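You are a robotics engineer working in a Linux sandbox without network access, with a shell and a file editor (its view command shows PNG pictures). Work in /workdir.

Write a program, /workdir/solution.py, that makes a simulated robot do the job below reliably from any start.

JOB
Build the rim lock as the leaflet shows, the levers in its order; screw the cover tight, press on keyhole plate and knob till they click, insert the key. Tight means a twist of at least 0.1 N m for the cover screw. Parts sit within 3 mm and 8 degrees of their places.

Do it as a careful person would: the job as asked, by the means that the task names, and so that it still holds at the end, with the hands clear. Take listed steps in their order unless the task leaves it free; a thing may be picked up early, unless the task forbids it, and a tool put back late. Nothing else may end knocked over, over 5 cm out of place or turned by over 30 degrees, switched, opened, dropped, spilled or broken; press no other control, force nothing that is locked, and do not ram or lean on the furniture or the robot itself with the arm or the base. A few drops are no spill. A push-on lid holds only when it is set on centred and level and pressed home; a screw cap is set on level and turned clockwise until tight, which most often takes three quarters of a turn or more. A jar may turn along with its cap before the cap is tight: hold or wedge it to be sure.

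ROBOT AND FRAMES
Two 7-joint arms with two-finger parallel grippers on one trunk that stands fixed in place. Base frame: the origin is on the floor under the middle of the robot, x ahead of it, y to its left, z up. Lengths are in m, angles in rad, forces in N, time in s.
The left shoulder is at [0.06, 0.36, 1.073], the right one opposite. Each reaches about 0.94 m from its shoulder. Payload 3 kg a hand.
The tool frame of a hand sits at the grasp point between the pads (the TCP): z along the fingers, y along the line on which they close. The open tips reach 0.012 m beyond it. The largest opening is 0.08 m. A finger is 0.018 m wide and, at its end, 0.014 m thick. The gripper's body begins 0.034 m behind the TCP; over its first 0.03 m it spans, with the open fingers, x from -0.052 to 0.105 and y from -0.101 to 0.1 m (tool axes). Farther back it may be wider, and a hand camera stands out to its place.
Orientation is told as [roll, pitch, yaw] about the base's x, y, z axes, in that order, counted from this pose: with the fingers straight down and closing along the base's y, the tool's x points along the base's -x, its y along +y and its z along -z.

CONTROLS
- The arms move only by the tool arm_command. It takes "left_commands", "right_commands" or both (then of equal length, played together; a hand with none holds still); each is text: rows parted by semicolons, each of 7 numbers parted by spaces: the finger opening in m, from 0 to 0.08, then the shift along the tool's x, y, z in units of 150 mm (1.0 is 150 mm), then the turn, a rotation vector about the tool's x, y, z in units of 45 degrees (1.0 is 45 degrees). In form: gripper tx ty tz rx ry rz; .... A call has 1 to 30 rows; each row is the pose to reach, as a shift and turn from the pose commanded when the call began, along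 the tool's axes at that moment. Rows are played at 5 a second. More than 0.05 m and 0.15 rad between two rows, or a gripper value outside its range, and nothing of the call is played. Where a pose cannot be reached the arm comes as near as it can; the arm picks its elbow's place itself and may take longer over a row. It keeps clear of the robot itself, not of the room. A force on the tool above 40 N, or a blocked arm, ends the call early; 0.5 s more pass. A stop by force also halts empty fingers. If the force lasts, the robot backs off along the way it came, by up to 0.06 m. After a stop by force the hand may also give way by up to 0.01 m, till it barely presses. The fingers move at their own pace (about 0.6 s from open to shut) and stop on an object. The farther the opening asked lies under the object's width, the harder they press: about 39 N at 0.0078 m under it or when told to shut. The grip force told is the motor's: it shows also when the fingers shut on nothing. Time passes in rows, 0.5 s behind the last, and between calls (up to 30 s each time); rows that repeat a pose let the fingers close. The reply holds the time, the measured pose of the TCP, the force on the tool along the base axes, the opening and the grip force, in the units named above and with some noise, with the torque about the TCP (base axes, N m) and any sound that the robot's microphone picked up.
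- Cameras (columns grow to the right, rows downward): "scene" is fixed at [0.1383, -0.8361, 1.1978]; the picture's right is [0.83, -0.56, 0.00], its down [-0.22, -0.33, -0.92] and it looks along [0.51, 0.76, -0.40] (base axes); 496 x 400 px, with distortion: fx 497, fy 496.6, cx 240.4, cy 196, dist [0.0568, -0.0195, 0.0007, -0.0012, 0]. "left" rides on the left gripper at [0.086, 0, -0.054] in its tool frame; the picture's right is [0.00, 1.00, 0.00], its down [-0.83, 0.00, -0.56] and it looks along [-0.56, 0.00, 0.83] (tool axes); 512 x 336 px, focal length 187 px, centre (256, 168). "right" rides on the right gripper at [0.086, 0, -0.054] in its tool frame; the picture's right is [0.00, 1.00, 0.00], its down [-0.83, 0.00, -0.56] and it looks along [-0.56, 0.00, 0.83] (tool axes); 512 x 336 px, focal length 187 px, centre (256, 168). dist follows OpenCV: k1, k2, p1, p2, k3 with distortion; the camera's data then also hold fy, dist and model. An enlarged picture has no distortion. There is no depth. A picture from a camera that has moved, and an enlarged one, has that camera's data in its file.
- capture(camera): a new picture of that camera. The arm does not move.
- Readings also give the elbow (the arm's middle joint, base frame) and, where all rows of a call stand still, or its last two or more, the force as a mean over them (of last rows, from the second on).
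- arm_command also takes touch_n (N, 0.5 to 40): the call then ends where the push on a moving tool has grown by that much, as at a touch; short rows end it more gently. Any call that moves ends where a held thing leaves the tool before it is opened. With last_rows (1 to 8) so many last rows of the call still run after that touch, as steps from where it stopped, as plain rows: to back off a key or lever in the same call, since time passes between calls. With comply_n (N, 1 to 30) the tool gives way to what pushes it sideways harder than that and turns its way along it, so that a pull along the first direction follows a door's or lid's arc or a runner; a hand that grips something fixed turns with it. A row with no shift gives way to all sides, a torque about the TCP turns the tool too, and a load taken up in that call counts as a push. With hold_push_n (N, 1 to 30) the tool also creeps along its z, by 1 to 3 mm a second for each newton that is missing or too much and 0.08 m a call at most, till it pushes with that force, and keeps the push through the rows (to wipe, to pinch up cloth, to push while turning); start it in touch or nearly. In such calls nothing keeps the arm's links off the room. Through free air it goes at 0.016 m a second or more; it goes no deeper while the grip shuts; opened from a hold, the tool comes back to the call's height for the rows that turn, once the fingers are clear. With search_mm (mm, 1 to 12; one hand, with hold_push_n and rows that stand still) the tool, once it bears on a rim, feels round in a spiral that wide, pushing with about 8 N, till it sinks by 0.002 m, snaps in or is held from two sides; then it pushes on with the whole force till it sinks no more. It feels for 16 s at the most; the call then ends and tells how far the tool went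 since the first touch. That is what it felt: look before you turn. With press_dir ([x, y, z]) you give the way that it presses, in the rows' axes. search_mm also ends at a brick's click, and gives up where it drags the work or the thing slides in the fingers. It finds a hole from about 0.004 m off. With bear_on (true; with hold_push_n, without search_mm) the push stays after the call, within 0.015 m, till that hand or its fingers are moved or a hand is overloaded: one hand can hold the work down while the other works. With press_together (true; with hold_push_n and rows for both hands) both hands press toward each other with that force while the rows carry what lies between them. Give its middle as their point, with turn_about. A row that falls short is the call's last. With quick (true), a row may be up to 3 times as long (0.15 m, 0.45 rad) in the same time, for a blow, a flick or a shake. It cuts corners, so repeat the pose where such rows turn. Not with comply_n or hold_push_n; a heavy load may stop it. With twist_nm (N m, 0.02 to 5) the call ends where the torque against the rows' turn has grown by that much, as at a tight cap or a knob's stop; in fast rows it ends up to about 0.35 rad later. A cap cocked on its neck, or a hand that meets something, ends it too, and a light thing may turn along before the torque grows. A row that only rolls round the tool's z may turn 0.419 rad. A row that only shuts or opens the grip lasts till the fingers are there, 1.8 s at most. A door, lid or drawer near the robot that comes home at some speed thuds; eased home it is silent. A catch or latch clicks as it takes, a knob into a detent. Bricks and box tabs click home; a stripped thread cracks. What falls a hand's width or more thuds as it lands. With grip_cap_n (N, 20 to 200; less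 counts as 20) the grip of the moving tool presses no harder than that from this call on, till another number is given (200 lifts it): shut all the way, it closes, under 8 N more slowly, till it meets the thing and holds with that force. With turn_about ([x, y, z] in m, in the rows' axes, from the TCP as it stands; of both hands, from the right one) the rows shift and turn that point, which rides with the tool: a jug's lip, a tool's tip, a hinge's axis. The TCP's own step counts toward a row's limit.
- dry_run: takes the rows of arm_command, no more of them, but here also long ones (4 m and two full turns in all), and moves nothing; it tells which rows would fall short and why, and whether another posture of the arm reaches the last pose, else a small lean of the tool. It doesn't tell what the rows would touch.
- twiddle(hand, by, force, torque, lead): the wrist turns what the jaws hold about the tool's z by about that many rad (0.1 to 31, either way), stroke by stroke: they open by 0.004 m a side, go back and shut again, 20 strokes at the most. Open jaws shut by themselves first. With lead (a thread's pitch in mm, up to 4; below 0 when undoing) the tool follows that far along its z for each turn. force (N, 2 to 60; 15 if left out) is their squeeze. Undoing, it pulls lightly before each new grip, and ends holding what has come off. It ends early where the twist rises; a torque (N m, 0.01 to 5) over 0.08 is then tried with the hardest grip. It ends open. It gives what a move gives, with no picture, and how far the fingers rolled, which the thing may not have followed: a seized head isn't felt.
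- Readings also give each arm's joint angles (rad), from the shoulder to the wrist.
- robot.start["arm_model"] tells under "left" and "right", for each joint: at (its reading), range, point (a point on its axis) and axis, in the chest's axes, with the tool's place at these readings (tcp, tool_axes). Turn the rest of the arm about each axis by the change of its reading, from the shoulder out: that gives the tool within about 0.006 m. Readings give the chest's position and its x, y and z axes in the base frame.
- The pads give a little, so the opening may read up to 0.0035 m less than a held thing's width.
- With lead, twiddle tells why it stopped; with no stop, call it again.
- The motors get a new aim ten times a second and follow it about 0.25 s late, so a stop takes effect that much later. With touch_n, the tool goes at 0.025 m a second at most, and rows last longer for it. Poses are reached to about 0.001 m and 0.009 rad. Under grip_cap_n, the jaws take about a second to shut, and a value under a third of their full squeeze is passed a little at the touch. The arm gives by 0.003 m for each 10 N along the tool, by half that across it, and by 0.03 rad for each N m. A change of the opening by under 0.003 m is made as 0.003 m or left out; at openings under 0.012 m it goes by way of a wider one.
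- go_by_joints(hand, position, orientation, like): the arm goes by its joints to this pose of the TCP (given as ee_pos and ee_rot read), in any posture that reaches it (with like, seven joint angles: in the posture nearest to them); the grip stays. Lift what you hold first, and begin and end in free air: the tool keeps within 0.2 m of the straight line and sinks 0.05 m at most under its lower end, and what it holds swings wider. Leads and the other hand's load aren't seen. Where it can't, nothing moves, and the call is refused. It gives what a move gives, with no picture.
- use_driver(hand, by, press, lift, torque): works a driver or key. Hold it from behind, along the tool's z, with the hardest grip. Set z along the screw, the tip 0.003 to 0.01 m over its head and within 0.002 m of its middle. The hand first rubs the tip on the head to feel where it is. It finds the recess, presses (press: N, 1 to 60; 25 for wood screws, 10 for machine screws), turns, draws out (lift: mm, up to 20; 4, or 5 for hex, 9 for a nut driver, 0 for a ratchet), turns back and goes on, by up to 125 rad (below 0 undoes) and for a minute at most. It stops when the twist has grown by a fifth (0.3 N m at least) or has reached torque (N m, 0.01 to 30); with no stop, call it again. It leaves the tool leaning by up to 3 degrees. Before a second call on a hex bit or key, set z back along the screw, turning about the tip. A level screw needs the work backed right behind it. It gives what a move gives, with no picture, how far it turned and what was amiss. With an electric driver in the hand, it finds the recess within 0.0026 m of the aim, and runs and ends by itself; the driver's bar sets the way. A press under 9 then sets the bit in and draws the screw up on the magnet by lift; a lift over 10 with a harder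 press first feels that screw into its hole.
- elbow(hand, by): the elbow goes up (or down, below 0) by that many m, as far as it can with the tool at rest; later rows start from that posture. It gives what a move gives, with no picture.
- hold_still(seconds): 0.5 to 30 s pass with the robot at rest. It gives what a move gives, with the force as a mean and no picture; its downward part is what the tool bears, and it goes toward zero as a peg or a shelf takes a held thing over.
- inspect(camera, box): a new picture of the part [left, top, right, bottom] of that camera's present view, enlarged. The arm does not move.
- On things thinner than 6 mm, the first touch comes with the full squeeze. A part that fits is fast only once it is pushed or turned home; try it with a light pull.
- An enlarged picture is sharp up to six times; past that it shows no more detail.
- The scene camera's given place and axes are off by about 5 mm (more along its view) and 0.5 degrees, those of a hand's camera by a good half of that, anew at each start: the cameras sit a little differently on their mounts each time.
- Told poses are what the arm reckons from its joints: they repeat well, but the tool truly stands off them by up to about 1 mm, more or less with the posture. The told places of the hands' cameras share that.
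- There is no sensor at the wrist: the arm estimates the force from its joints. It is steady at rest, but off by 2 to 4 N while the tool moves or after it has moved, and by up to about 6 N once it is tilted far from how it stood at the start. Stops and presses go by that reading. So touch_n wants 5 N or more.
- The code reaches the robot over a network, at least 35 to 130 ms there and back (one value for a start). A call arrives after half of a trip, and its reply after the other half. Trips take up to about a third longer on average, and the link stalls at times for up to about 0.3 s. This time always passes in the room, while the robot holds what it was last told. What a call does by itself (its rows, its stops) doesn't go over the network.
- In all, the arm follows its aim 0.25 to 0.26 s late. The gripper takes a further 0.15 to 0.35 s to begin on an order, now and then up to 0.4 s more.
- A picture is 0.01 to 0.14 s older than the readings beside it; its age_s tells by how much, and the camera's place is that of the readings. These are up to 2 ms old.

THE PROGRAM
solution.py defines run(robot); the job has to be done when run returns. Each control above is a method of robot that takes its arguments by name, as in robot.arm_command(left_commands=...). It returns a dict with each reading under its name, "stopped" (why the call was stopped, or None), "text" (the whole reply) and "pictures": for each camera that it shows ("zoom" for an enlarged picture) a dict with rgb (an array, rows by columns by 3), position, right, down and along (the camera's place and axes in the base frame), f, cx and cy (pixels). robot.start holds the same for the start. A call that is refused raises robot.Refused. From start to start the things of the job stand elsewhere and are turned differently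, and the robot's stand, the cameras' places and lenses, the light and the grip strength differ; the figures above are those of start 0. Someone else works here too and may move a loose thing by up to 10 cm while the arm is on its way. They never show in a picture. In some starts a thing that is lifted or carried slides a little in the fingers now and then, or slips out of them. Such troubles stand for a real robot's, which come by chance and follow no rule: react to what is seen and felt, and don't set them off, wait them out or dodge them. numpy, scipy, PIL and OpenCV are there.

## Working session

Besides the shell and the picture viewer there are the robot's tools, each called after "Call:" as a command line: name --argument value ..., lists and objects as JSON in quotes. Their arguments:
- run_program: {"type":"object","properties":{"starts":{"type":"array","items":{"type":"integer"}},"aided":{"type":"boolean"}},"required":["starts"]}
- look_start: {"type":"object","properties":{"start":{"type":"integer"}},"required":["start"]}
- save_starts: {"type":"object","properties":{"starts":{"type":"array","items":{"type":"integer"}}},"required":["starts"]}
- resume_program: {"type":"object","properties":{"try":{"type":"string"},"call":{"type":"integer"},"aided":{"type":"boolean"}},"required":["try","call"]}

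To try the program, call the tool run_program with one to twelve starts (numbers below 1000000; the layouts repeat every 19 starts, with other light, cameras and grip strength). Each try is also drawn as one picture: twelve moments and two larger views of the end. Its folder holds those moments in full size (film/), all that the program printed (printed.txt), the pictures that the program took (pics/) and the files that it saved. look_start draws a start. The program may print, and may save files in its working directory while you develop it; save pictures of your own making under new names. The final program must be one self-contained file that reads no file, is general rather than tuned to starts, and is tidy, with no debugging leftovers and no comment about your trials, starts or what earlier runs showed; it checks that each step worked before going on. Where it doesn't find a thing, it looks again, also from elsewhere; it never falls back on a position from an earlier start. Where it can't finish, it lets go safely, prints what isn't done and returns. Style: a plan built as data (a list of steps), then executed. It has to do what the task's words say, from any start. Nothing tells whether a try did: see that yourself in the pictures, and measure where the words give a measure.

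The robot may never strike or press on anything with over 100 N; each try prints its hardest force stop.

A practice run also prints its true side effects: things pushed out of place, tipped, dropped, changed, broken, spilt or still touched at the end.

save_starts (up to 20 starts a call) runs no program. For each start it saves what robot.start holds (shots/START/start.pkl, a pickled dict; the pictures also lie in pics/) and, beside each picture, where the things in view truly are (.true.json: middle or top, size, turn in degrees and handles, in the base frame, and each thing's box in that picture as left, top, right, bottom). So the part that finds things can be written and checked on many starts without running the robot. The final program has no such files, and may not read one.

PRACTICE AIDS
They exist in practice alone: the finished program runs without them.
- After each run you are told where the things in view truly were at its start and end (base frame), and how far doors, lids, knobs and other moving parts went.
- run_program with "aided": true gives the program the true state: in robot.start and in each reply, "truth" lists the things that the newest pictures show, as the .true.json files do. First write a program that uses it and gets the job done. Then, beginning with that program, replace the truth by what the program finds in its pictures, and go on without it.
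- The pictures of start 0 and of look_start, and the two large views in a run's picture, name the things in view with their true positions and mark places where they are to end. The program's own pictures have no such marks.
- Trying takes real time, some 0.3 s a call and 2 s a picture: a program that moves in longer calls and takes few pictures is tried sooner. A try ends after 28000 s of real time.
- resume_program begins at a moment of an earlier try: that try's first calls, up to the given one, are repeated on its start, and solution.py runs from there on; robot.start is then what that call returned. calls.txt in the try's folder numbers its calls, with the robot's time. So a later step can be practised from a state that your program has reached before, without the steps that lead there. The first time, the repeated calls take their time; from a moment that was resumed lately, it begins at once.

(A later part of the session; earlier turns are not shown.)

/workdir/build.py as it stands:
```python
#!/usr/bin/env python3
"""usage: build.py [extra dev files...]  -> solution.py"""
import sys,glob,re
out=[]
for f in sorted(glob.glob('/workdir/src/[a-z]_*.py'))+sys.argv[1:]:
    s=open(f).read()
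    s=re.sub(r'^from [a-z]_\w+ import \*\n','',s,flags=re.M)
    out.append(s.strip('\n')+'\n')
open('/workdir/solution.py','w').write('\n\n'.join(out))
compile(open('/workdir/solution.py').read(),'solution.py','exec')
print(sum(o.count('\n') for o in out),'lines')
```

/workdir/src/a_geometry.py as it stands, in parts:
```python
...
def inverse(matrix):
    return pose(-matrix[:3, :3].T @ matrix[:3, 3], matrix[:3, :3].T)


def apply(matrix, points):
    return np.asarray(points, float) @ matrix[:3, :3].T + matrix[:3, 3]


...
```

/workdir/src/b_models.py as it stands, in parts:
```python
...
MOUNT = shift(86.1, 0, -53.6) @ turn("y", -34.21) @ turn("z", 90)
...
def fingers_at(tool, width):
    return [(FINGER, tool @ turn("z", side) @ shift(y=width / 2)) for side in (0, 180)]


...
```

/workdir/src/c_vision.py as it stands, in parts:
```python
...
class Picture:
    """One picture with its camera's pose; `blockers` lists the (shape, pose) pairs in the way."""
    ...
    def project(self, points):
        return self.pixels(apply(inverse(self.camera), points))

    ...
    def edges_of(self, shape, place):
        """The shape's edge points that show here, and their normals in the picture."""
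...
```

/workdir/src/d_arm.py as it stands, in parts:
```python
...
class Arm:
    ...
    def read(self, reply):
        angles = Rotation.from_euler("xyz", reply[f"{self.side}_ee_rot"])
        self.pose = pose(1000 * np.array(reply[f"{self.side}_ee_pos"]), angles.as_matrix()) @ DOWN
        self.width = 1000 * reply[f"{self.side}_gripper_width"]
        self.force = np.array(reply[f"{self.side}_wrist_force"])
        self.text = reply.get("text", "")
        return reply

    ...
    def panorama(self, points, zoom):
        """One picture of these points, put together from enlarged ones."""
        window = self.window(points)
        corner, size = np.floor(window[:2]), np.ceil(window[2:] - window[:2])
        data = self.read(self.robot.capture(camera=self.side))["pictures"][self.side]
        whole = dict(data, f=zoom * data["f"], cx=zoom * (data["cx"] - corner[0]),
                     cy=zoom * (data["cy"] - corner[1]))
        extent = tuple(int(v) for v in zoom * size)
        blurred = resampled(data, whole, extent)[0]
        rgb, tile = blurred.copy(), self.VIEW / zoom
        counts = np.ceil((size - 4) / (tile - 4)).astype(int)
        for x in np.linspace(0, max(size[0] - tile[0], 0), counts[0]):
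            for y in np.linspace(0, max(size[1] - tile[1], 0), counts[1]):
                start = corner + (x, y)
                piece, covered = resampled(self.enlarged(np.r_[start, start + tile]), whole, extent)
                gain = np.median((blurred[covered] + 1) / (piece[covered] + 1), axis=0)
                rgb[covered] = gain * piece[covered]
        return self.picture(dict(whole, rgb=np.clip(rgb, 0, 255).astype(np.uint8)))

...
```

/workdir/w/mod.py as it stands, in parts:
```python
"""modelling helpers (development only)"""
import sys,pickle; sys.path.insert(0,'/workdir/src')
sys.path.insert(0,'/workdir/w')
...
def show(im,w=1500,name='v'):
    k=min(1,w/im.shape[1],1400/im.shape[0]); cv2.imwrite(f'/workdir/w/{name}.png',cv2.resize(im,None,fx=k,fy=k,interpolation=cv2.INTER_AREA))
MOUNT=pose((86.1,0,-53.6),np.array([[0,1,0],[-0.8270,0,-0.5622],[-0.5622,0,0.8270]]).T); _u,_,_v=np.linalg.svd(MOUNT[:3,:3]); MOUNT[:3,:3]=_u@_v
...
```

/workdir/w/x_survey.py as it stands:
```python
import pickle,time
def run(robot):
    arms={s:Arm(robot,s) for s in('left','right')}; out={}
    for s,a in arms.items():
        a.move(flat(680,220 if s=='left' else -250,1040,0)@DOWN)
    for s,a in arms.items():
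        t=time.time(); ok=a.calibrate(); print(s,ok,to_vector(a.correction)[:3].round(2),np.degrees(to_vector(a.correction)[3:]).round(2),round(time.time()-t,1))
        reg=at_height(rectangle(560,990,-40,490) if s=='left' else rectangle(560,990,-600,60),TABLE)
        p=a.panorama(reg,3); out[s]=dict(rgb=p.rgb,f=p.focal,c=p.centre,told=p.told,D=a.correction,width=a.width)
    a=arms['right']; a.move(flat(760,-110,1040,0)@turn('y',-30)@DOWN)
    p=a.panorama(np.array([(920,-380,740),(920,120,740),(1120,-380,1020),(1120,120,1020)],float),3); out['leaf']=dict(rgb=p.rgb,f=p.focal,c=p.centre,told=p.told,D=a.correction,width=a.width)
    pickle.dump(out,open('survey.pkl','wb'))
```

Call:
run_program --starts '[0,1,2,3,4,5,6,7,8,9]'

```text
start 0: the program crashed; ended at 3 s after 3 calls; force stops 0; side effects: none; picture: runs/009_start0/film.png
truly, at the start (base frame, m): rim lock case middle [0.783, -0.074, 0.758], turned -69.0 degrees; dead bolt middle [0.858, 0.135, 0.75], turned -96.0 degrees; red lever middle [0.678, 0.149, 0.757], turned -101.0 degrees; yellow lever middle [0.755, 0.239, 0.757], turned -101.0 degrees; green lever middle [0.621, 0.16, 0.757], turned -101.0 degrees; blue lever middle [0.698, 0.251, 0.757], turned -101.0 degrees; white lever middle [0.735, 0.137, 0.757], turned -101.0 degrees; bevelled latch middle [0.845, 0.304, 0.749], turned -95.0 degrees; brass follower middle [0.657, 0.389, 0.75], turned -71.0 degrees; latch spring middle [0.83, -0.258, 0.759], turned -92.0 degrees; copper link middle [0.785, -0.282, 0.758], turned -92.0 degrees; snib slide middle [0.828, -0.314, 0.758], turned -92.0 degrees; black lock cover middle [0.698, -0.454, 0.746], turned -82.0 degrees; square spindle middle [0.664, -0.242, 0.773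], turned -92.0 degrees; brass rose middle [0.646, 0.261, 0.752], turned -101.0 degrees; long door key middle [0.664, -0.315, 0.786], turned -92.0 degrees
truly, at the end (base frame, m): rim lock case middle [0.783, -0.074, 0.758], turned -69.0 degrees; dead bolt middle [0.858, 0.135, 0.75], turned -96.0 degrees; red lever middle [0.678, 0.149, 0.757], turned -101.0 degrees; yellow lever middle [0.755, 0.239, 0.757], turned -101.0 degrees; green lever middle [0.621, 0.16, 0.757], turned -101.0 degrees; blue lever middle [0.698, 0.251, 0.757], turned -101.0 degrees; white lever middle [0.735, 0.137, 0.757], turned -101.0 degrees; bevelled latch middle [0.845, 0.304, 0.749], turned -95.0 degrees; brass follower middle [0.657, 0.389, 0.75], turned -71.0 degrees; latch spring middle [0.83, -0.258, 0.759], turned -92.0 degrees; copper link middle [0.785, -0.282, 0.758], turned -92.0 degrees; snib slide middle [0.828, -0.314, 0.758], turned -92.0 degrees; black lock cover middle [0.698, -0.454, 0.746], turned -82.0 degrees; square spindle middle [0.664, -0.242, 0.773], turned -92.0 degrees; brass rose middle [0.646, 0.261, 0.752], turned -101.0 degrees; long door key middle [0.664, -0.315, 0.786], turned -92.0 degrees
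Traceback (most recent call last):
  File "solution.py", line 745, in run
    t=time.time(); ok=a.calibrate(); print(s,ok,to_vector(a.correction)[:3].round(2),np.degrees(to_vector(a.correction)[3:]).round(2),round(time.time()-t,1))
                      ~~~~~~~~~~~^^
  File "solution.py", line 727, in calibrate
    picture = self.look(apply(place, FINGER.corners[FINGER.corners[:, 2] > -10]), margin=7)
  File "solution.py", line 702, in look
    return self.picture(self.enlarged(self.window(around)))
                        ~~~~~~~~~~~~~^^^^^^^^^^^^^^^^^^^^^
  File "solution.py", line 691, in enlarged
    return self.read(reply)["pictures"]["zoom"]
           ~~~~~~~~~^^^^^^^
  File "solution.py", line 612, in read
    angles = Rotation.from_euler("xyz", reply[f"{self.side}_ee_rot"])
                                        ~~~~~^^^^^^^^^^^^^^^^^^^^^^^
KeyError: 'left_ee_rot'

start 1: the program crashed; ended at 3 s after 3 calls; force stops 0; side effects: none; picture: runs/009_start1/film.png
truly, at the start (base frame, m): rim lock case middle [0.776, -0.053, 0.758], turned -98.0 degrees; dead bolt middle [0.883, 0.146, 0.75], turned -90.0 degrees; red lever middle [0.692, 0.163, 0.757], turned -84.0 degrees; yellow lever middle [0.74, 0.272, 0.757], turned -84.0 degrees; green lever middle [0.635, 0.157, 0.757], turned -84.0 degrees; blue lever middle [0.682, 0.267, 0.757], turned -84.0 degrees; white lever middle [0.75, 0.169, 0.757], turned -84.0 degrees; bevelled latch middle [0.838, 0.286, 0.749], turned -107.0 degrees; brass follower middle [0.694, 0.355, 0.75], turned -78.0 degrees; latch spring middle [0.839, -0.237, 0.759], turned -88.0 degrees; copper link middle [0.796, -0.265, 0.758], turned -88.0 degrees; snib slide middle [0.841, -0.293, 0.758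], turned -88.0 degrees; black lock cover middle [0.838, -0.444, 0.746], turned -75.0 degrees; square spindle middle [0.672, -0.234, 0.773], turned -88.0 degrees; brass rose middle [0.628, 0.261, 0.752], turned -84.0 degrees; long door key middle [0.677, -0.306, 0.786], turned -88.0 degrees
truly, at the end (base frame, m): rim lock case middle [0.776, -0.053, 0.758], turned -98.0 degrees; dead bolt middle [0.883, 0.146, 0.75], turned -90.0 degrees; red lever middle [0.692, 0.163, 0.757], turned -84.0 degrees; yellow lever middle [0.74, 0.272, 0.757], turned -84.0 degrees; green lever middle [0.635, 0.157, 0.757], turned -84.0 degrees; blue lever middle [0.682, 0.267, 0.757], turned -84.0 degrees; white lever middle [0.75, 0.169, 0.757], turned -84.0 degrees; bevelled latch middle [0.838, 0.286, 0.749], turned -107.0 degrees; brass follower middle [0.694, 0.355, 0.75], turned -78.0 degrees; latch spring middle [0.839, -0.237, 0.759], turned -88.0 degrees; copper link middle [0.796, -0.265, 0.758], turned -88.0 degrees; snib slide middle [0.841, -0.293, 0.758], turned -88.0 degrees; black lock cover middle [0.838, -0.444, 0.746], turned -75.0 degrees; square spindle middle [0.672, -0.234, 0.773], turned -88.0 degrees; brass rose middle [0.628, 0.261, 0.752], turned -84.0 degrees; long door key middle [0.677, -0.306, 0.786], turned -88.0 degrees
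Traceback (most recent call last):
  File "solution.py", line 745, in run
    t=time.time(); ok=a.calibrate(); print(s,ok,to_vector(a.correction)[:3].round(2),np.degrees(to_vector(a.correction)[3:]).round(2),round(time.time()-t,1))
                      ~~~~~~~~~~~^^
  File "solution.py", line 727, in calibrate
    picture = self.look(apply(place, FINGER.corners[FINGER.corners[:, 2] > -10]), margin=7)
  File "solution.py", line 702, in look
    return self.picture(self.enlarged(self.window(around)))
                        ~~~~~~~~~~~~~^^^^^^^^^^^^^^^^^^^^^
  File "solution.py", line 691, in enlarged
    return self.read(reply)["pictures"]["zoom"]
           ~~~~~~~~~^^^^^^^
  File "solution.py", line 612, in read
    angles = Rotation.from_euler("xyz", reply[f"{self.side}_ee_rot"])
                                        ~~~~~^^^^^^^^^^^^^^^^^^^^^^^
KeyError: 'left_ee_rot'

start 2: the program crashed; ended at 6 s after 3 calls; force stops 0; side effects: none; picture: runs/009_start2/film.png
truly, at the start (base frame, m): rim lock case middle [0.799, -0.084, 0.758], turned -80.0 degrees; dead bolt middle [0.84, 0.127, 0.75], turned -102.0 degrees; red lever middle [0.673, 0.142, 0.757], turned -101.0 degrees; yellow lever middle [0.75, 0.233, 0.757], turned -101.0 degrees; green lever middle [0.616, 0.154, 0.757], turned -101.0 degrees; blue lever middle [0.694, 0.244, 0.757], turned -101.0 degrees; white lever middle [0.73, 0.131, 0.757], turned -101.0 degrees; bevelled latch middle [0.916, 0.222, 0.749], turned -80.0 degrees; brass follower middle [0.809, 0.383, 0.75], turned -62.0 degrees; latch spring middle [0.862, -0.264, 0.759], turned -92.0 degrees; copper link middle [0.817, -0.288, 0.758], turned -92.0 degrees; snib slide middle [0.86, -0.32, 0.758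], turned -92.0 degrees; black lock cover middle [0.691, -0.456, 0.746], turned -102.0 degrees; square spindle middle [0.696, -0.248, 0.773], turned -92.0 degrees; brass rose middle [0.641, 0.255, 0.752], turned -101.0 degrees; long door key middle [0.696, -0.32, 0.786], turned -92.0 degrees
truly, at the end (base frame, m): rim lock case middle [0.799, -0.084, 0.758], turned -80.0 degrees; dead bolt middle [0.84, 0.127, 0.75], turned -102.0 degrees; red lever middle [0.673, 0.142, 0.757], turned -101.0 degrees; yellow lever middle [0.75, 0.233, 0.757], turned -101.0 degrees; green lever middle [0.616, 0.154, 0.757], turned -101.0 degrees; blue lever middle [0.694, 0.244, 0.757], turned -101.0 degrees; white lever middle [0.73, 0.131, 0.757], turned -101.0 degrees; bevelled latch middle [0.916, 0.222, 0.749], turned -80.0 degrees; brass follower middle [0.809, 0.383, 0.75], turned -62.0 degrees; latch spring middle [0.862, -0.264, 0.759], turned -92.0 degrees; copper link middle [0.817, -0.288, 0.758], turned -92.0 degrees; snib slide middle [0.86, -0.32, 0.758], turned -92.0 degrees; black lock cover middle [0.691, -0.456, 0.746], turned -102.0 degrees; square spindle middle [0.696, -0.248, 0.773], turned -92.0 degrees; brass rose middle [0.641, 0.255, 0.752], turned -101.0 degrees; long door key middle [0.696, -0.32, 0.786], turned -92.0 degrees
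Traceback (most recent call last):
  File "solution.py", line 745, in run
    t=time.time(); ok=a.calibrate(); print(s,ok,to_vector(a.correction)[:3].round(2),np.degrees(to_vector(a.correction)[3:]).round(2),round(time.time()-t,1))
                      ~~~~~~~~~~~^^
  File "solution.py", line 727, in calibrate
    picture = self.look(apply(place, FINGER.corners[FINGER.corners[:, 2] > -10]), margin=7)
  File "solution.py", line 702, in look
    return self.picture(self.enlarged(self.window(around)))
                        ~~~~~~~~~~~~~^^^^^^^^^^^^^^^^^^^^^
  File "solution.py", line 691, in enlarged
    return self.read(reply)["pictures"]["zoom"]
           ~~~~~~~~~^^^^^^^
  File "solution.py", line 612, in read
    angles = Rotation.from_euler("xyz", reply[f"{self.side}_ee_rot"])
                                        ~~~~~^^^^^^^^^^^^^^^^^^^^^^^
KeyError: 'left_ee_rot'

start 3: the program crashed; ended at 4 s after 3 calls; force stops 0; side effects: none; picture: runs/009_start3/film.png
truly, at the start (base frame, m): rim lock case middle [0.796, -0.085, 0.758], turned -98.0 degrees; dead bolt middle [0.892, 0.138, 0.75], turned -83.0 degrees; red lever middle [0.691, 0.138, 0.757], turned -94.0 degrees; yellow lever middle [0.757, 0.237, 0.757], turned -94.0 degrees; green lever middle [0.634, 0.142, 0.757], turned -94.0 degrees; blue lever middle [0.699, 0.241, 0.757], turned -94.0 degrees; white lever middle [0.749, 0.133, 0.757], turned -94.0 degrees; bevelled latch middle [0.823, 0.235, 0.749], turned -86.0 degrees; brass follower middle [0.742, 0.399, 0.75], turned -116.0 degrees; copper link middle [0.824, -0.277, 0.758], turned -91.0 degrees; snib slide middle [0.867, -0.308, 0.758], turned -91.0 degrees; black lock cover middle [0.825, -0.431,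 0.746], turned -93.0 degrees; square spindle middle [0.703, -0.238, 0.773], turned -91.0 degrees; brass rose middle [0.645, 0.245, 0.752], turned -94.0 degrees; long door key middle [0.703, -0.31, 0.786], turned -91.0 degrees; keyhole plate middle [0.769, -0.309, 0.759], turned -91.0 degrees
truly, at the end (base frame, m): rim lock case middle [0.796, -0.085, 0.758], turned -98.0 degrees; dead bolt middle [0.892, 0.138, 0.75], turned -83.0 degrees; red lever middle [0.691, 0.138, 0.757], turned -94.0 degrees; yellow lever middle [0.757, 0.237, 0.757], turned -94.0 degrees; green lever middle [0.634, 0.142, 0.757], turned -94.0 degrees; blue lever middle [0.699, 0.241, 0.757], turned -94.0 degrees; white lever middle [0.749, 0.133, 0.757], turned -94.0 degrees; bevelled latch middle [0.823, 0.235, 0.749], turned -86.0 degrees; brass follower middle [0.742, 0.399, 0.75], turned -116.0 degrees; copper link middle [0.824, -0.277, 0.758], turned -91.0 degrees; snib slide middle [0.867, -0.308, 0.758], turned -91.0 degrees; black lock cover middle [0.825, -0.431, 0.746], turned -93.0 degrees; square spindle middle [0.703, -0.238, 0.773], turned -91.0 degrees; brass rose middle [0.645, 0.245, 0.752], turned -94.0 degrees; long door key middle [0.703, -0.31, 0.786], turned -91.0 degrees; cover screw middle [0.643, -0.236, 0.756], turned -91.0 degrees
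Traceback (most recent call last):
  File "solution.py", line 745, in run
    t=time.time(); ok=a.calibrate(); print(s,ok,to_vector(a.correction)[:3].round(2),np.degrees(to_vector(a.correction)[3:]).round(2),round(time.time()-t,1))
                      ~~~~~~~~~~~^^
  File "solution.py", line 727, in calibrate
    picture = self.look(apply(place, FINGER.corners[FINGER.corners[:, 2] > -10]), margin=7)
  File "solution.py", line 702, in look
    return self.picture(self.enlarged(self.window(around)))
                        ~~~~~~~~~~~~~^^^^^^^^^^^^^^^^^^^^^
  File "solution.py", line 691, in enlarged
    return self.read(reply)["pictures"]["zoom"]
           ~~~~~~~~~^^^^^^^
  File "solution.py", line 612, in read
    angles = Rotation.from_euler("xyz", reply[f"{self.side}_ee_rot"])
                                        ~~~~~^^^^^^^^^^^^^^^^^^^^^^^
KeyError: 'left_ee_rot'

start 4: the program crashed; ended at 4 s after 3 calls; force stops 0; side effects: none; picture: runs/009_start4/film.png
truly, at the start (base frame, m): rim lock case middle [0.809, -0.077, 0.758], turned -89.0 degrees; dead bolt middle [0.877, 0.139, 0.75], turned -102.0 degrees; red lever middle [0.702, 0.142, 0.757], turned -80.0 degrees; yellow lever middle [0.74, 0.254, 0.757], turned -80.0 degrees; green lever middle [0.645, 0.131, 0.757], turned -80.0 degrees; blue lever middle [0.683, 0.244, 0.757], turned -80.0 degrees; white lever middle [0.759, 0.152, 0.757], turned -80.0 degrees; bevelled latch middle [0.839, 0.328, 0.749], turned -72.0 degrees; brass follower middle [0.697, 0.351, 0.75], turned -94.0 degrees; latch spring middle [0.847, -0.26, 0.759], turned -94.0 degrees; copper link middle [0.801, -0.283, 0.758], turned -94.0 degrees; snib slide middle [0.843, -0.316, 0.758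], turned -94.0 degrees; black lock cover middle [0.707, -0.473, 0.746], turned -80.0 degrees; square spindle middle [0.682, -0.24, 0.773], turned -94.0 degrees; brass rose middle [0.63, 0.234, 0.752], turned -80.0 degrees; long door key middle [0.679, -0.312, 0.786], turned -93.0 degrees
truly, at the end (base frame, m): rim lock case middle [0.809, -0.077, 0.758], turned -89.0 degrees; dead bolt middle [0.877, 0.139, 0.75], turned -102.0 degrees; red lever middle [0.702, 0.142, 0.757], turned -80.0 degrees; yellow lever middle [0.74, 0.254, 0.757], turned -80.0 degrees; green lever middle [0.645, 0.131, 0.757], turned -80.0 degrees; blue lever middle [0.683, 0.244, 0.757], turned -80.0 degrees; white lever middle [0.759, 0.152, 0.757], turned -80.0 degrees; bevelled latch middle [0.839, 0.328, 0.749], turned -72.0 degrees; brass follower middle [0.697, 0.351, 0.75], turned -94.0 degrees; latch spring middle [0.847, -0.26, 0.759], turned -94.0 degrees; copper link middle [0.801, -0.283, 0.758], turned -94.0 degrees; snib slide middle [0.843, -0.316, 0.758], turned -94.0 degrees; black lock cover middle [0.707, -0.473, 0.746], turned -80.0 degrees; square spindle middle [0.682, -0.24, 0.773], turned -94.0 degrees; brass rose middle [0.63, 0.234, 0.752], turned -80.0 degrees; long door key middle [0.679, -0.312, 0.786], turned -93.0 degrees
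Traceback (most recent call last):
  File "solution.py", line 745, in run
    t=time.time(); ok=a.calibrate(); print(s,ok,to_vector(a.correction)[:3].round(2),np.degrees(to_vector(a.correction)[3:]).round(2),round(time.time()-t,1))
                      ~~~~~~~~~~~^^
  File "solution.py", line 727, in calibrate
    picture = self.look(apply(place, FINGER.corners[FINGER.corners[:, 2] > -10]), margin=7)
  File "solution.py", line 702, in look
    return self.picture(self.enlarged(self.window(around)))
                        ~~~~~~~~~~~~~^^^^^^^^^^^^^^^^^^^^^
  File "solution.py", line 691, in enlarged
    return self.read(reply)["pictures"]["zoom"]
           ~~~~~~~~~^^^^^^^
  File "solution.py", line 612, in read
    angles = Rotation.from_euler("xyz", reply[f"{self.side}_ee_rot"])
                                        ~~~~~^^^^^^^^^^^^^^^^^^^^^^^
KeyError: 'left_ee_rot'

start 5: the program crashed; ended at 3 s after 3 calls; force stops 0; side effects: none; picture: runs/009_start5/film.png
truly, at the start (base frame, m): rim lock case middle [0.806, -0.089, 0.758], turned -94.0 degrees; dead bolt middle [0.867, 0.099, 0.75], turned -95.0 degrees; red lever middle [0.683, 0.146, 0.757], turned -97.0 degrees; yellow lever middle [0.753, 0.243, 0.757], turned -97.0 degrees; green lever middle [0.625, 0.153, 0.757], turned -97.0 degrees; blue lever middle [0.695, 0.25, 0.757], turned -97.0 degrees; white lever middle [0.74, 0.139, 0.757], turned -97.0 degrees; bevelled latch middle [0.839, 0.264, 0.749], turned -93.0 degrees; brass follower middle [0.842, 0.393, 0.75], turned -104.0 degrees; latch spring middle [0.863, -0.249, 0.759], turned -90.0 degrees; copper link middle [0.819, -0.275, 0.758], turned -90.0 degrees; snib slide middle [0.863, -0.305, 0.758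], turned -90.0 degrees; black lock cover middle [0.793, -0.444, 0.746], turned -80.0 degrees; square spindle middle [0.697, -0.239, 0.773], turned -90.0 degrees; brass rose middle [0.641, 0.256, 0.752], turned -97.0 degrees; long door key middle [0.699, -0.311, 0.786], turned -90.0 degrees
truly, at the end (base frame, m): rim lock case middle [0.806, -0.089, 0.758], turned -94.0 degrees; dead bolt middle [0.867, 0.099, 0.75], turned -95.0 degrees; red lever middle [0.683, 0.146, 0.757], turned -97.0 degrees; yellow lever middle [0.753, 0.243, 0.757], turned -97.0 degrees; green lever middle [0.625, 0.153, 0.757], turned -97.0 degrees; blue lever middle [0.695, 0.25, 0.757], turned -97.0 degrees; white lever middle [0.74, 0.139, 0.757], turned -97.0 degrees; bevelled latch middle [0.839, 0.264, 0.749], turned -93.0 degrees; brass follower middle [0.842, 0.393, 0.75], turned -104.0 degrees; latch spring middle [0.863, -0.249, 0.759], turned -90.0 degrees; copper link middle [0.819, -0.275, 0.758], turned -90.0 degrees; snib slide middle [0.863, -0.305, 0.758], turned -90.0 degrees; black lock cover middle [0.793, -0.444, 0.746], turned -80.0 degrees; square spindle middle [0.697, -0.239, 0.773], turned -90.0 degrees; brass rose middle [0.641, 0.256, 0.752], turned -97.0 degrees; long door key middle [0.699, -0.311, 0.786], turned -90.0 degrees
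Traceback (most recent call last):
  File "solution.py", line 745, in run
    t=time.time(); ok=a.calibrate(); print(s,ok,to_vector(a.correction)[:3].round(2),np.degrees(to_vector(a.correction)[3:]).round(2),round(time.time()-t,1))
                      ~~~~~~~~~~~^^
  File "solution.py", line 727, in calibrate
    picture = self.look(apply(place, FINGER.corners[FINGER.corners[:, 2] > -10]), margin=7)
  File "solution.py", line 702, in look
    return self.picture(self.enlarged(self.window(around)))
                        ~~~~~~~~~~~~~^^^^^^^^^^^^^^^^^^^^^
  File "solution.py", line 691, in enlarged
    return self.read(reply)["pictures"]["zoom"]
           ~~~~~~~~~^^^^^^^
  File "solution.py", line 612, in read
    angles = Rotation.from_euler("xyz", reply[f"{self.side}_ee_rot"])
                                        ~~~~~^^^^^^^^^^^^^^^^^^^^^^^
KeyError: 'left_ee_rot'

start 6: the program crashed; ended at 4 s after 3 calls; force stops 0; side effects: none; picture: runs/009_start6/film.png
truly, at the start (base frame, m): rim lock case middle [0.798, -0.064, 0.758], turned -101.0 degrees; dead bolt middle [0.823, 0.133, 0.75], turned -95.0 degrees; red lever middle [0.7, 0.166, 0.757], turned -91.0 degrees; yellow lever middle [0.759, 0.269, 0.757], turned -91.0 degrees; green lever middle [0.642, 0.167, 0.757], turned -91.0 degrees; blue lever middle [0.701, 0.27, 0.757], turned -91.0 degrees; white lever middle [0.758, 0.165, 0.757], turned -91.0 degrees; bevelled latch middle [0.897, 0.198, 0.749], turned -104.0 degrees; brass follower middle [0.641, 0.349, 0.75], turned -82.0 degrees; copper link middle [0.793, -0.29, 0.758], turned -91.0 degrees; snib slide middle [0.837, -0.321, 0.758], turned -91.0 degrees; black lock cover middle [0.759, -0.458, 0.746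], turned -103.0 degrees; square spindle middle [0.672, -0.253, 0.773], turned -91.0 degrees; brass rose middle [0.647, 0.271, 0.752], turned -91.0 degrees; long door key middle [0.673, -0.325, 0.786], turned -91.0 degrees; cover screw middle [0.612, -0.253, 0.756], turned -91.0 degrees
truly, at the end (base frame, m): rim lock case middle [0.798, -0.064, 0.758], turned -101.0 degrees; dead bolt middle [0.823, 0.133, 0.75], turned -95.0 degrees; red lever middle [0.7, 0.166, 0.757], turned -91.0 degrees; yellow lever middle [0.759, 0.269, 0.757], turned -91.0 degrees; green lever middle [0.642, 0.167, 0.757], turned -91.0 degrees; blue lever middle [0.701, 0.27, 0.757], turned -91.0 degrees; white lever middle [0.758, 0.165, 0.757], turned -91.0 degrees; bevelled latch middle [0.897, 0.198, 0.749], turned -104.0 degrees; brass follower middle [0.641, 0.349, 0.75], turned -82.0 degrees; copper link middle [0.793, -0.29, 0.758], turned -91.0 degrees; snib slide middle [0.837, -0.321, 0.758], turned -91.0 degrees; black lock cover middle [0.759, -0.458, 0.746], turned -103.0 degrees; square spindle middle [0.672, -0.253, 0.773], turned -91.0 degrees; brass rose middle [0.647, 0.271, 0.752], turned -91.0 degrees; long door key middle [0.673, -0.325, 0.786], turned -91.0 degrees; cover screw middle [0.612, -0.253, 0.756], turned -91.0 degrees
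Traceback (most recent call last):
  File "solution.py", line 745, in run
    t=time.time(); ok=a.calibrate(); print(s,ok,to_vector(a.correction)[:3].round(2),np.degrees(to_vector(a.correction)[3:]).round(2),round(time.time()-t,1))
                      ~~~~~~~~~~~^^
  File "solution.py", line 727, in calibrate
    picture = self.look(apply(place, FINGER.corners[FINGER.corners[:, 2] > -10]), margin=7)
  File "solution.py", line 702, in look
    return self.picture(self.enlarged(self.window(around)))
                        ~~~~~~~~~~~~~^^^^^^^^^^^^^^^^^^^^^
  File "solution.py", line 691, in enlarged
    return self.read(reply)["pictures"]["zoom"]
           ~~~~~~~~~^^^^^^^
  File "solution.py", line 612, in read
    angles = Rotation.from_euler("xyz", reply[f"{self.side}_ee_rot"])
                                        ~~~~~^^^^^^^^^^^^^^^^^^^^^^^
KeyError: 'left_ee_rot'

start 7: the program crashed; ended at 4 s after 3 calls; force stops 0; side effects: none; picture: runs/009_start7/film.png
truly, at the start (base frame, m): rim lock case middle [0.785, -0.073, 0.758], turned -89.0 degrees; dead bolt middle [0.825, 0.121, 0.75], turned -120.0 degrees; red lever middle [0.67, 0.131, 0.757], turned -96.0 degrees; yellow lever middle [0.738, 0.229, 0.757], turned -96.0 degrees; green lever middle [0.612, 0.137, 0.757], turned -96.0 degrees; blue lever middle [0.68, 0.235, 0.757], turned -96.0 degrees; white lever middle [0.727, 0.126, 0.757], turned -96.0 degrees; bevelled latch middle [0.858, 0.248, 0.749], turned -123.0 degrees; brass follower middle [0.856, 0.376, 0.75], turned -52.0 degrees; latch spring middle [0.85, -0.227, 0.759], turned -90.0 degrees; copper link middle [0.806, -0.252, 0.758], turned -90.0 degrees; snib slide middle [0.85, -0.283, 0.758],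 turned -90.0 degrees; black lock cover middle [0.672, -0.454, 0.746], turned -65.0 degrees; square spindle middle [0.684, -0.216, 0.773], turned -90.0 degrees; brass rose middle [0.626, 0.24, 0.752], turned -96.0 degrees; long door key middle [0.686, -0.288, 0.786], turned -90.0 degrees
truly, at the end (base frame, m): rim lock case middle [0.785, -0.073, 0.758], turned -89.0 degrees; dead bolt middle [0.825, 0.121, 0.75], turned -120.0 degrees; red lever middle [0.67, 0.131, 0.757], turned -96.0 degrees; yellow lever middle [0.738, 0.229, 0.757], turned -96.0 degrees; green lever middle [0.612, 0.137, 0.757], turned -96.0 degrees; blue lever middle [0.68, 0.235, 0.757], turned -96.0 degrees; white lever middle [0.727, 0.126, 0.757], turned -96.0 degrees; bevelled latch middle [0.858, 0.248, 0.749], turned -123.0 degrees; brass follower middle [0.856, 0.376, 0.75], turned -52.0 degrees; latch spring middle [0.85, -0.227, 0.759], turned -90.0 degrees; copper link middle [0.806, -0.252, 0.758], turned -90.0 degrees; snib slide middle [0.85, -0.283, 0.758], turned -90.0 degrees; black lock cover middle [0.672, -0.454, 0.746], turned -65.0 degrees; square spindle middle [0.684, -0.216, 0.773], turned -90.0 degrees; brass rose middle [0.626, 0.24, 0.752], turned -96.0 degrees; long door key middle [0.686, -0.288, 0.786], turned -90.0 degrees
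Traceback (most recent call last):
  File "solution.py", line 745, in run
    t=time.time(); ok=a.calibrate(); print(s,ok,to_vector(a.correction)[:3].round(2),np.degrees(to_vector(a.correction)[3:]).round(2),round(time.time()-t,1))
                      ~~~~~~~~~~~^^
  File "solution.py", line 727, in calibrate
    picture = self.look(apply(place, FINGER.corners[FINGER.corners[:, 2] > -10]), margin=7)
  File "solution.py", line 702, in look
    return self.picture(self.enlarged(self.window(around)))
                        ~~~~~~~~~~~~~^^^^^^^^^^^^^^^^^^^^^
  File "solution.py", line 691, in enlarged
    return self.read(reply)["pictures"]["zoom"]
           ~~~~~~~~~^^^^^^^
  File "solution.py", line 612, in read
    angles = Rotation.from_euler("xyz", reply[f"{self.side}_ee_rot"])
                                        ~~~~~^^^^^^^^^^^^^^^^^^^^^^^
KeyError: 'left_ee_rot'

start 8: the program crashed; ended at 3 s after 3 calls; force stops 0; side effects: none; picture: runs/009_start8/film.png
truly, at the start (base frame, m): rim lock case middle [0.799, -0.078, 0.758], turned -91.0 degrees; dead bolt middle [0.876, 0.116, 0.75], turned -90.0 degrees; red lever middle [0.677, 0.131, 0.757], turned -95.0 degrees; yellow lever middle [0.745, 0.229, 0.757], turned -95.0 degrees; green lever middle [0.619, 0.136, 0.757], turned -95.0 degrees; blue lever middle [0.687, 0.234, 0.757], turned -95.0 degrees; white lever middle [0.735, 0.125, 0.757], turned -95.0 degrees; bevelled latch middle [0.877, 0.299, 0.749], turned -77.0 degrees; brass follower middle [0.747, 0.37, 0.75], turned -110.0 degrees; latch spring middle [0.828, -0.243, 0.759], turned -87.0 degrees; copper link middle [0.786, -0.271, 0.758], turned -87.0 degrees; snib slide middle [0.831, -0.299, 0.758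], turned -87.0 degrees; black lock cover middle [0.804, -0.483, 0.746], turned -72.0 degrees; square spindle middle [0.662, -0.242, 0.773], turned -87.0 degrees; brass rose middle [0.633, 0.239, 0.752], turned -95.0 degrees; long door key middle [0.668, -0.314, 0.786], turned -87.0 degrees
truly, at the end (base frame, m): rim lock case middle [0.799, -0.078, 0.758], turned -91.0 degrees; dead bolt middle [0.876, 0.116, 0.75], turned -90.0 degrees; red lever middle [0.677, 0.131, 0.757], turned -95.0 degrees; yellow lever middle [0.745, 0.229, 0.757], turned -95.0 degrees; green lever middle [0.619, 0.136, 0.757], turned -95.0 degrees; blue lever middle [0.687, 0.234, 0.757], turned -95.0 degrees; white lever middle [0.735, 0.125, 0.757], turned -95.0 degrees; bevelled latch middle [0.877, 0.299, 0.749], turned -77.0 degrees; brass follower middle [0.747, 0.37, 0.75], turned -110.0 degrees; latch spring middle [0.828, -0.243, 0.759], turned -87.0 degrees; copper link middle [0.786, -0.271, 0.758], turned -87.0 degrees; snib slide middle [0.831, -0.299, 0.758], turned -87.0 degrees; black lock cover middle [0.804, -0.483, 0.746], turned -72.0 degrees; square spindle middle [0.662, -0.242, 0.773], turned -87.0 degrees; brass rose middle [0.633, 0.239, 0.752], turned -95.0 degrees; long door key middle [0.668, -0.314, 0.786], turned -87.0 degrees
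Traceback (most recent call last):
  File "solution.py", line 745, in run
    t=time.time(); ok=a.calibrate(); print(s,ok,to_vector(a.correction)[:3].round(2),np.degrees(to_vector(a.correction)[3:]).round(2),round(time.time()-t,1))
                      ~~~~~~~~~~~^^
  File "solution.py", line 727, in calibrate
    picture = self.look(apply(place, FINGER.corners[FINGER.corners[:, 2] > -10]), margin=7)
  File "solution.py", line 702, in look
    return self.picture(self.enlarged(self.window(around)))
                        ~~~~~~~~~~~~~^^^^^^^^^^^^^^^^^^^^^
  File "solution.py", line 691, in enlarged
    return self.read(reply)["pictures"]["zoom"]
           ~~~~~~~~~^^^^^^^
  File "solution.py", line 612, in read
    angles = Rotation.from_euler("xyz", reply[f"{self.side}_ee_rot"])
                                        ~~~~~^^^^^^^^^^^^^^^^^^^^^^^
KeyError: 'left_ee_rot'

start 9: the program crashed; ended at 3 s after 3 calls; force stops 0; side effects: none; picture: runs/009_start9/film.png
truly, at the start (base frame, m): rim lock case middle [0.773, -0.051, 0.758], turned -92.0 degrees; dead bolt middle [0.891, 0.114, 0.75], turned -90.0 degrees; red lever middle [0.709, 0.13, 0.757], turned -92.0 degrees; yellow lever middle [0.769, 0.232, 0.757], turned -92.0 degrees; green lever middle [0.651, 0.131, 0.757], turned -92.0 degrees; blue lever middle [0.711, 0.234, 0.757], turned -92.0 degrees; white lever middle [0.767, 0.128, 0.757], turned -92.0 degrees; bevelled latch middle [0.906, 0.303, 0.749], turned -78.0 degrees; brass follower middle [0.676, 0.36, 0.75], turned -86.0 degrees; latch spring middle [0.849, -0.226, 0.759], turned -90.0 degrees; copper link middle [0.805, -0.252, 0.758], turned -90.0 degrees; snib slide middle [0.848, -0.282, 0.758],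 turned -90.0 degrees; black lock cover middle [0.749, -0.467, 0.746], turned -55.0 degrees; square spindle middle [0.683, -0.215, 0.773], turned -90.0 degrees; brass rose middle [0.657, 0.235, 0.752], turned -92.0 degrees; long door key middle [0.684, -0.288, 0.786], turned -90.0 degrees
truly, at the end (base frame, m): rim lock case middle [0.773, -0.051, 0.758], turned -92.0 degrees; dead bolt middle [0.891, 0.114, 0.75], turned -90.0 degrees; red lever middle [0.709, 0.13, 0.757], turned -92.0 degrees; yellow lever middle [0.769, 0.232, 0.757], turned -92.0 degrees; green lever middle [0.651, 0.131, 0.757], turned -92.0 degrees; blue lever middle [0.711, 0.234, 0.757], turned -92.0 degrees; white lever middle [0.767, 0.128, 0.757], turned -92.0 degrees; bevelled latch middle [0.906, 0.303, 0.749], turned -78.0 degrees; brass follower middle [0.676, 0.36, 0.75], turned -86.0 degrees; latch spring middle [0.849, -0.226, 0.759], turned -90.0 degrees; copper link middle [0.805, -0.252, 0.758], turned -90.0 degrees; snib slide middle [0.848, -0.282, 0.758], turned -90.0 degrees; black lock cover middle [0.749, -0.467, 0.746], turned -55.0 degrees; square spindle middle [0.683, -0.215, 0.773], turned -90.0 degrees; brass rose middle [0.657, 0.235, 0.752], turned -92.0 degrees; long door key middle [0.684, -0.288, 0.786], turned -90.0 degrees
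Traceback (most recent call last):
  File "solution.py", line 745, in run
    t=time.time(); ok=a.calibrate(); print(s,ok,to_vector(a.correction)[:3].round(2),np.degrees(to_vector(a.correction)[3:]).round(2),round(time.time()-t,1))
                      ~~~~~~~~~~~^^
  File "solution.py", line 727, in calibrate
    picture = self.look(apply(place, FINGER.corners[FINGER.corners[:, 2] > -10]), margin=7)
  File "solution.py", line 702, in look
    return self.picture(self.enlarged(self.window(around)))
                        ~~~~~~~~~~~~~^^^^^^^^^^^^^^^^^^^^^
  File "solution.py", line 691, in enlarged
    return self.read(reply)["pictures"]["zoom"]
           ~~~~~~~~~^^^^^^^
  File "solution.py", line 612, in read
    angles = Rotation.from_euler("xyz", reply[f"{self.side}_ee_rot"])
                                        ~~~~~^^^^^^^^^^^^^^^^^^^^^^^
KeyError: 'left_ee_rot'
```

```bash
cd /workdir && rm -rf runs/009_* && python3 - <<'E'
s=open('src/d_arm.py').read()
s=s.replace('''return self.read(reply)["pictures"]["zoom"]''','''return reply["pictures"]["zoom"]''')
s=s.replace('''data = self.read(self.robot.capture(camera=self.side))["pictures"][self.side]''','''data = self.robot.capture(camera=self.side)["pictures"][self.side]''')
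open('src/d_arm.py','w').write(s)
E
python3 build.py w/x_survey.py
```

```text
742 lines
```

Call:
run_program --starts '[0]'

```text
start 0: the program ran to its end; ended at 8 s after 26 calls; force stops 0; side effects: none; picture: runs/010_start0/film.png
truly, at the start (base frame, m): rim lock case middle [0.783, -0.074, 0.758], turned -69.0 degrees; dead bolt middle [0.858, 0.135, 0.75], turned -96.0 degrees; red lever middle [0.678, 0.149, 0.757], turned -101.0 degrees; yellow lever middle [0.755, 0.239, 0.757], turned -101.0 degrees; green lever middle [0.621, 0.16, 0.757], turned -101.0 degrees; blue lever middle [0.698, 0.251, 0.757], turned -101.0 degrees; white lever middle [0.735, 0.137, 0.757], turned -101.0 degrees; bevelled latch middle [0.845, 0.304, 0.749], turned -95.0 degrees; brass follower middle [0.657, 0.389, 0.75], turned -71.0 degrees; latch spring middle [0.83, -0.258, 0.759], turned -92.0 degrees; copper link middle [0.785, -0.282, 0.758], turned -92.0 degrees; snib slide middle [0.828, -0.314, 0.758], turned -92.0 degrees; black lock cover middle [0.698, -0.454, 0.746], turned -82.0 degrees; square spindle middle [0.664, -0.242, 0.773], turned -92.0 degrees; brass rose middle [0.646, 0.261, 0.752], turned -101.0 degrees; long door key middle [0.664, -0.315, 0.786], turned -92.0 degrees
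truly, at the end (base frame, m): rim lock case middle [0.783, -0.074, 0.758], turned -69.0 degrees; dead bolt middle [0.858, 0.135, 0.75], turned -96.0 degrees; red lever middle [0.678, 0.149, 0.757], turned -101.0 degrees; yellow lever middle [0.755, 0.239, 0.757], turned -101.0 degrees; green lever middle [0.621, 0.16, 0.757], turned -101.0 degrees; blue lever middle [0.698, 0.251, 0.757], turned -101.0 degrees; white lever middle [0.735, 0.137, 0.757], turned -101.0 degrees; bevelled latch middle [0.845, 0.304, 0.749], turned -95.0 degrees; brass follower middle [0.657, 0.389, 0.75], turned -71.0 degrees; latch spring middle [0.83, -0.258, 0.759], turned -92.0 degrees; copper link middle [0.785, -0.282, 0.758], turned -92.0 degrees; snib slide middle [0.828, -0.314, 0.758], turned -92.0 degrees; black lock cover middle [0.698, -0.454, 0.746], turned -82.0 degrees; square spindle middle [0.664, -0.242, 0.773], turned -92.0 degrees; brass rose middle [0.646, 0.261, 0.752], turned -101.0 degrees; long door key middle [0.664, -0.315, 0.786], turned -92.0 degrees
left True [2.62 1.17 5.83] [-0.09 -0.12  0.08] 1.7
right True [0.98 1.48 3.13] [ 0.05 -0.09 -0.3 ] 1.5
```

```bash
cd /workdir && cat > w/dev.py <<'E'
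import sys,pickle,json,glob,time; sys.path.insert(0,'/workdir/src')
from d_arm import *
np.set_printoptions(suppress=True,linewidth=170,precision=2)
def pad(L,ax):
    m=max(i.shape[1-ax] for i in L)
    return np.concatenate([np.pad(i,[(0,m-i.shape[0]) if ax==1 else (0,0),(0,m-i.shape[1]) if ax==0 else (0,0),(0,0)]) for i in L],ax)
def show(im,w=1500,name='v'):
    k=min(1,w/im.shape[1],1400/im.shape[0]); cv2.imwrite(f'/workdir/w/{name}.png',cv2.resize(im,None,fx=k,fy=k,interpolation=cv2.INTER_AREA))
def bgr(p): return np.ascontiguousarray((255*(p.rgb[:,:,::-1]/255.)**0.75).astype(np.uint8))
def load(d):
    T=d['told']; p=Picture(dict(rgb=d['rgb'],f=d['f'],cx=d['c'][0]+.5,cy=d['c'][1]+.5,position=T[:3,3]/1000,right=T[:3,0],down=T[:3,1],along=T[:3,2]),d['D'])
    p.tool=p.told@inverse(MOUNT); p.blockers=fingers_at(p.tool,d['width']); return p
def draw(p,sh,O,im=None,col=(0,0,255)):
    if im is None: im=bgr(p)
    for q in p.project(apply(O,p.edges_of(sh,O)[0])): cv2.circle(im,tuple((q*8).round().astype(int)),6,col,-1,cv2.LINE_AA,3)
    return im
def truth(s):
    d={}
    for f in glob.glob(f'/workdir/shots/{s%19}/pics/*.true.json'):
        for t in json.load(open(f))['things']: d[t['name']]=t
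    return d
E
cd w && python3 - <<'E'
from dev import *
o=pickle.load(open('../runs/010_start0/survey.pkl','rb'))
L=[bgr(load(o[k])) for k in o]; print([i.shape for i in L])
show(pad([pad(L[:2],0),L[2]],1),1600)
E
```

```text
[(621, 1113, 3), (618, 1365, 3), (489, 768, 3)]
```

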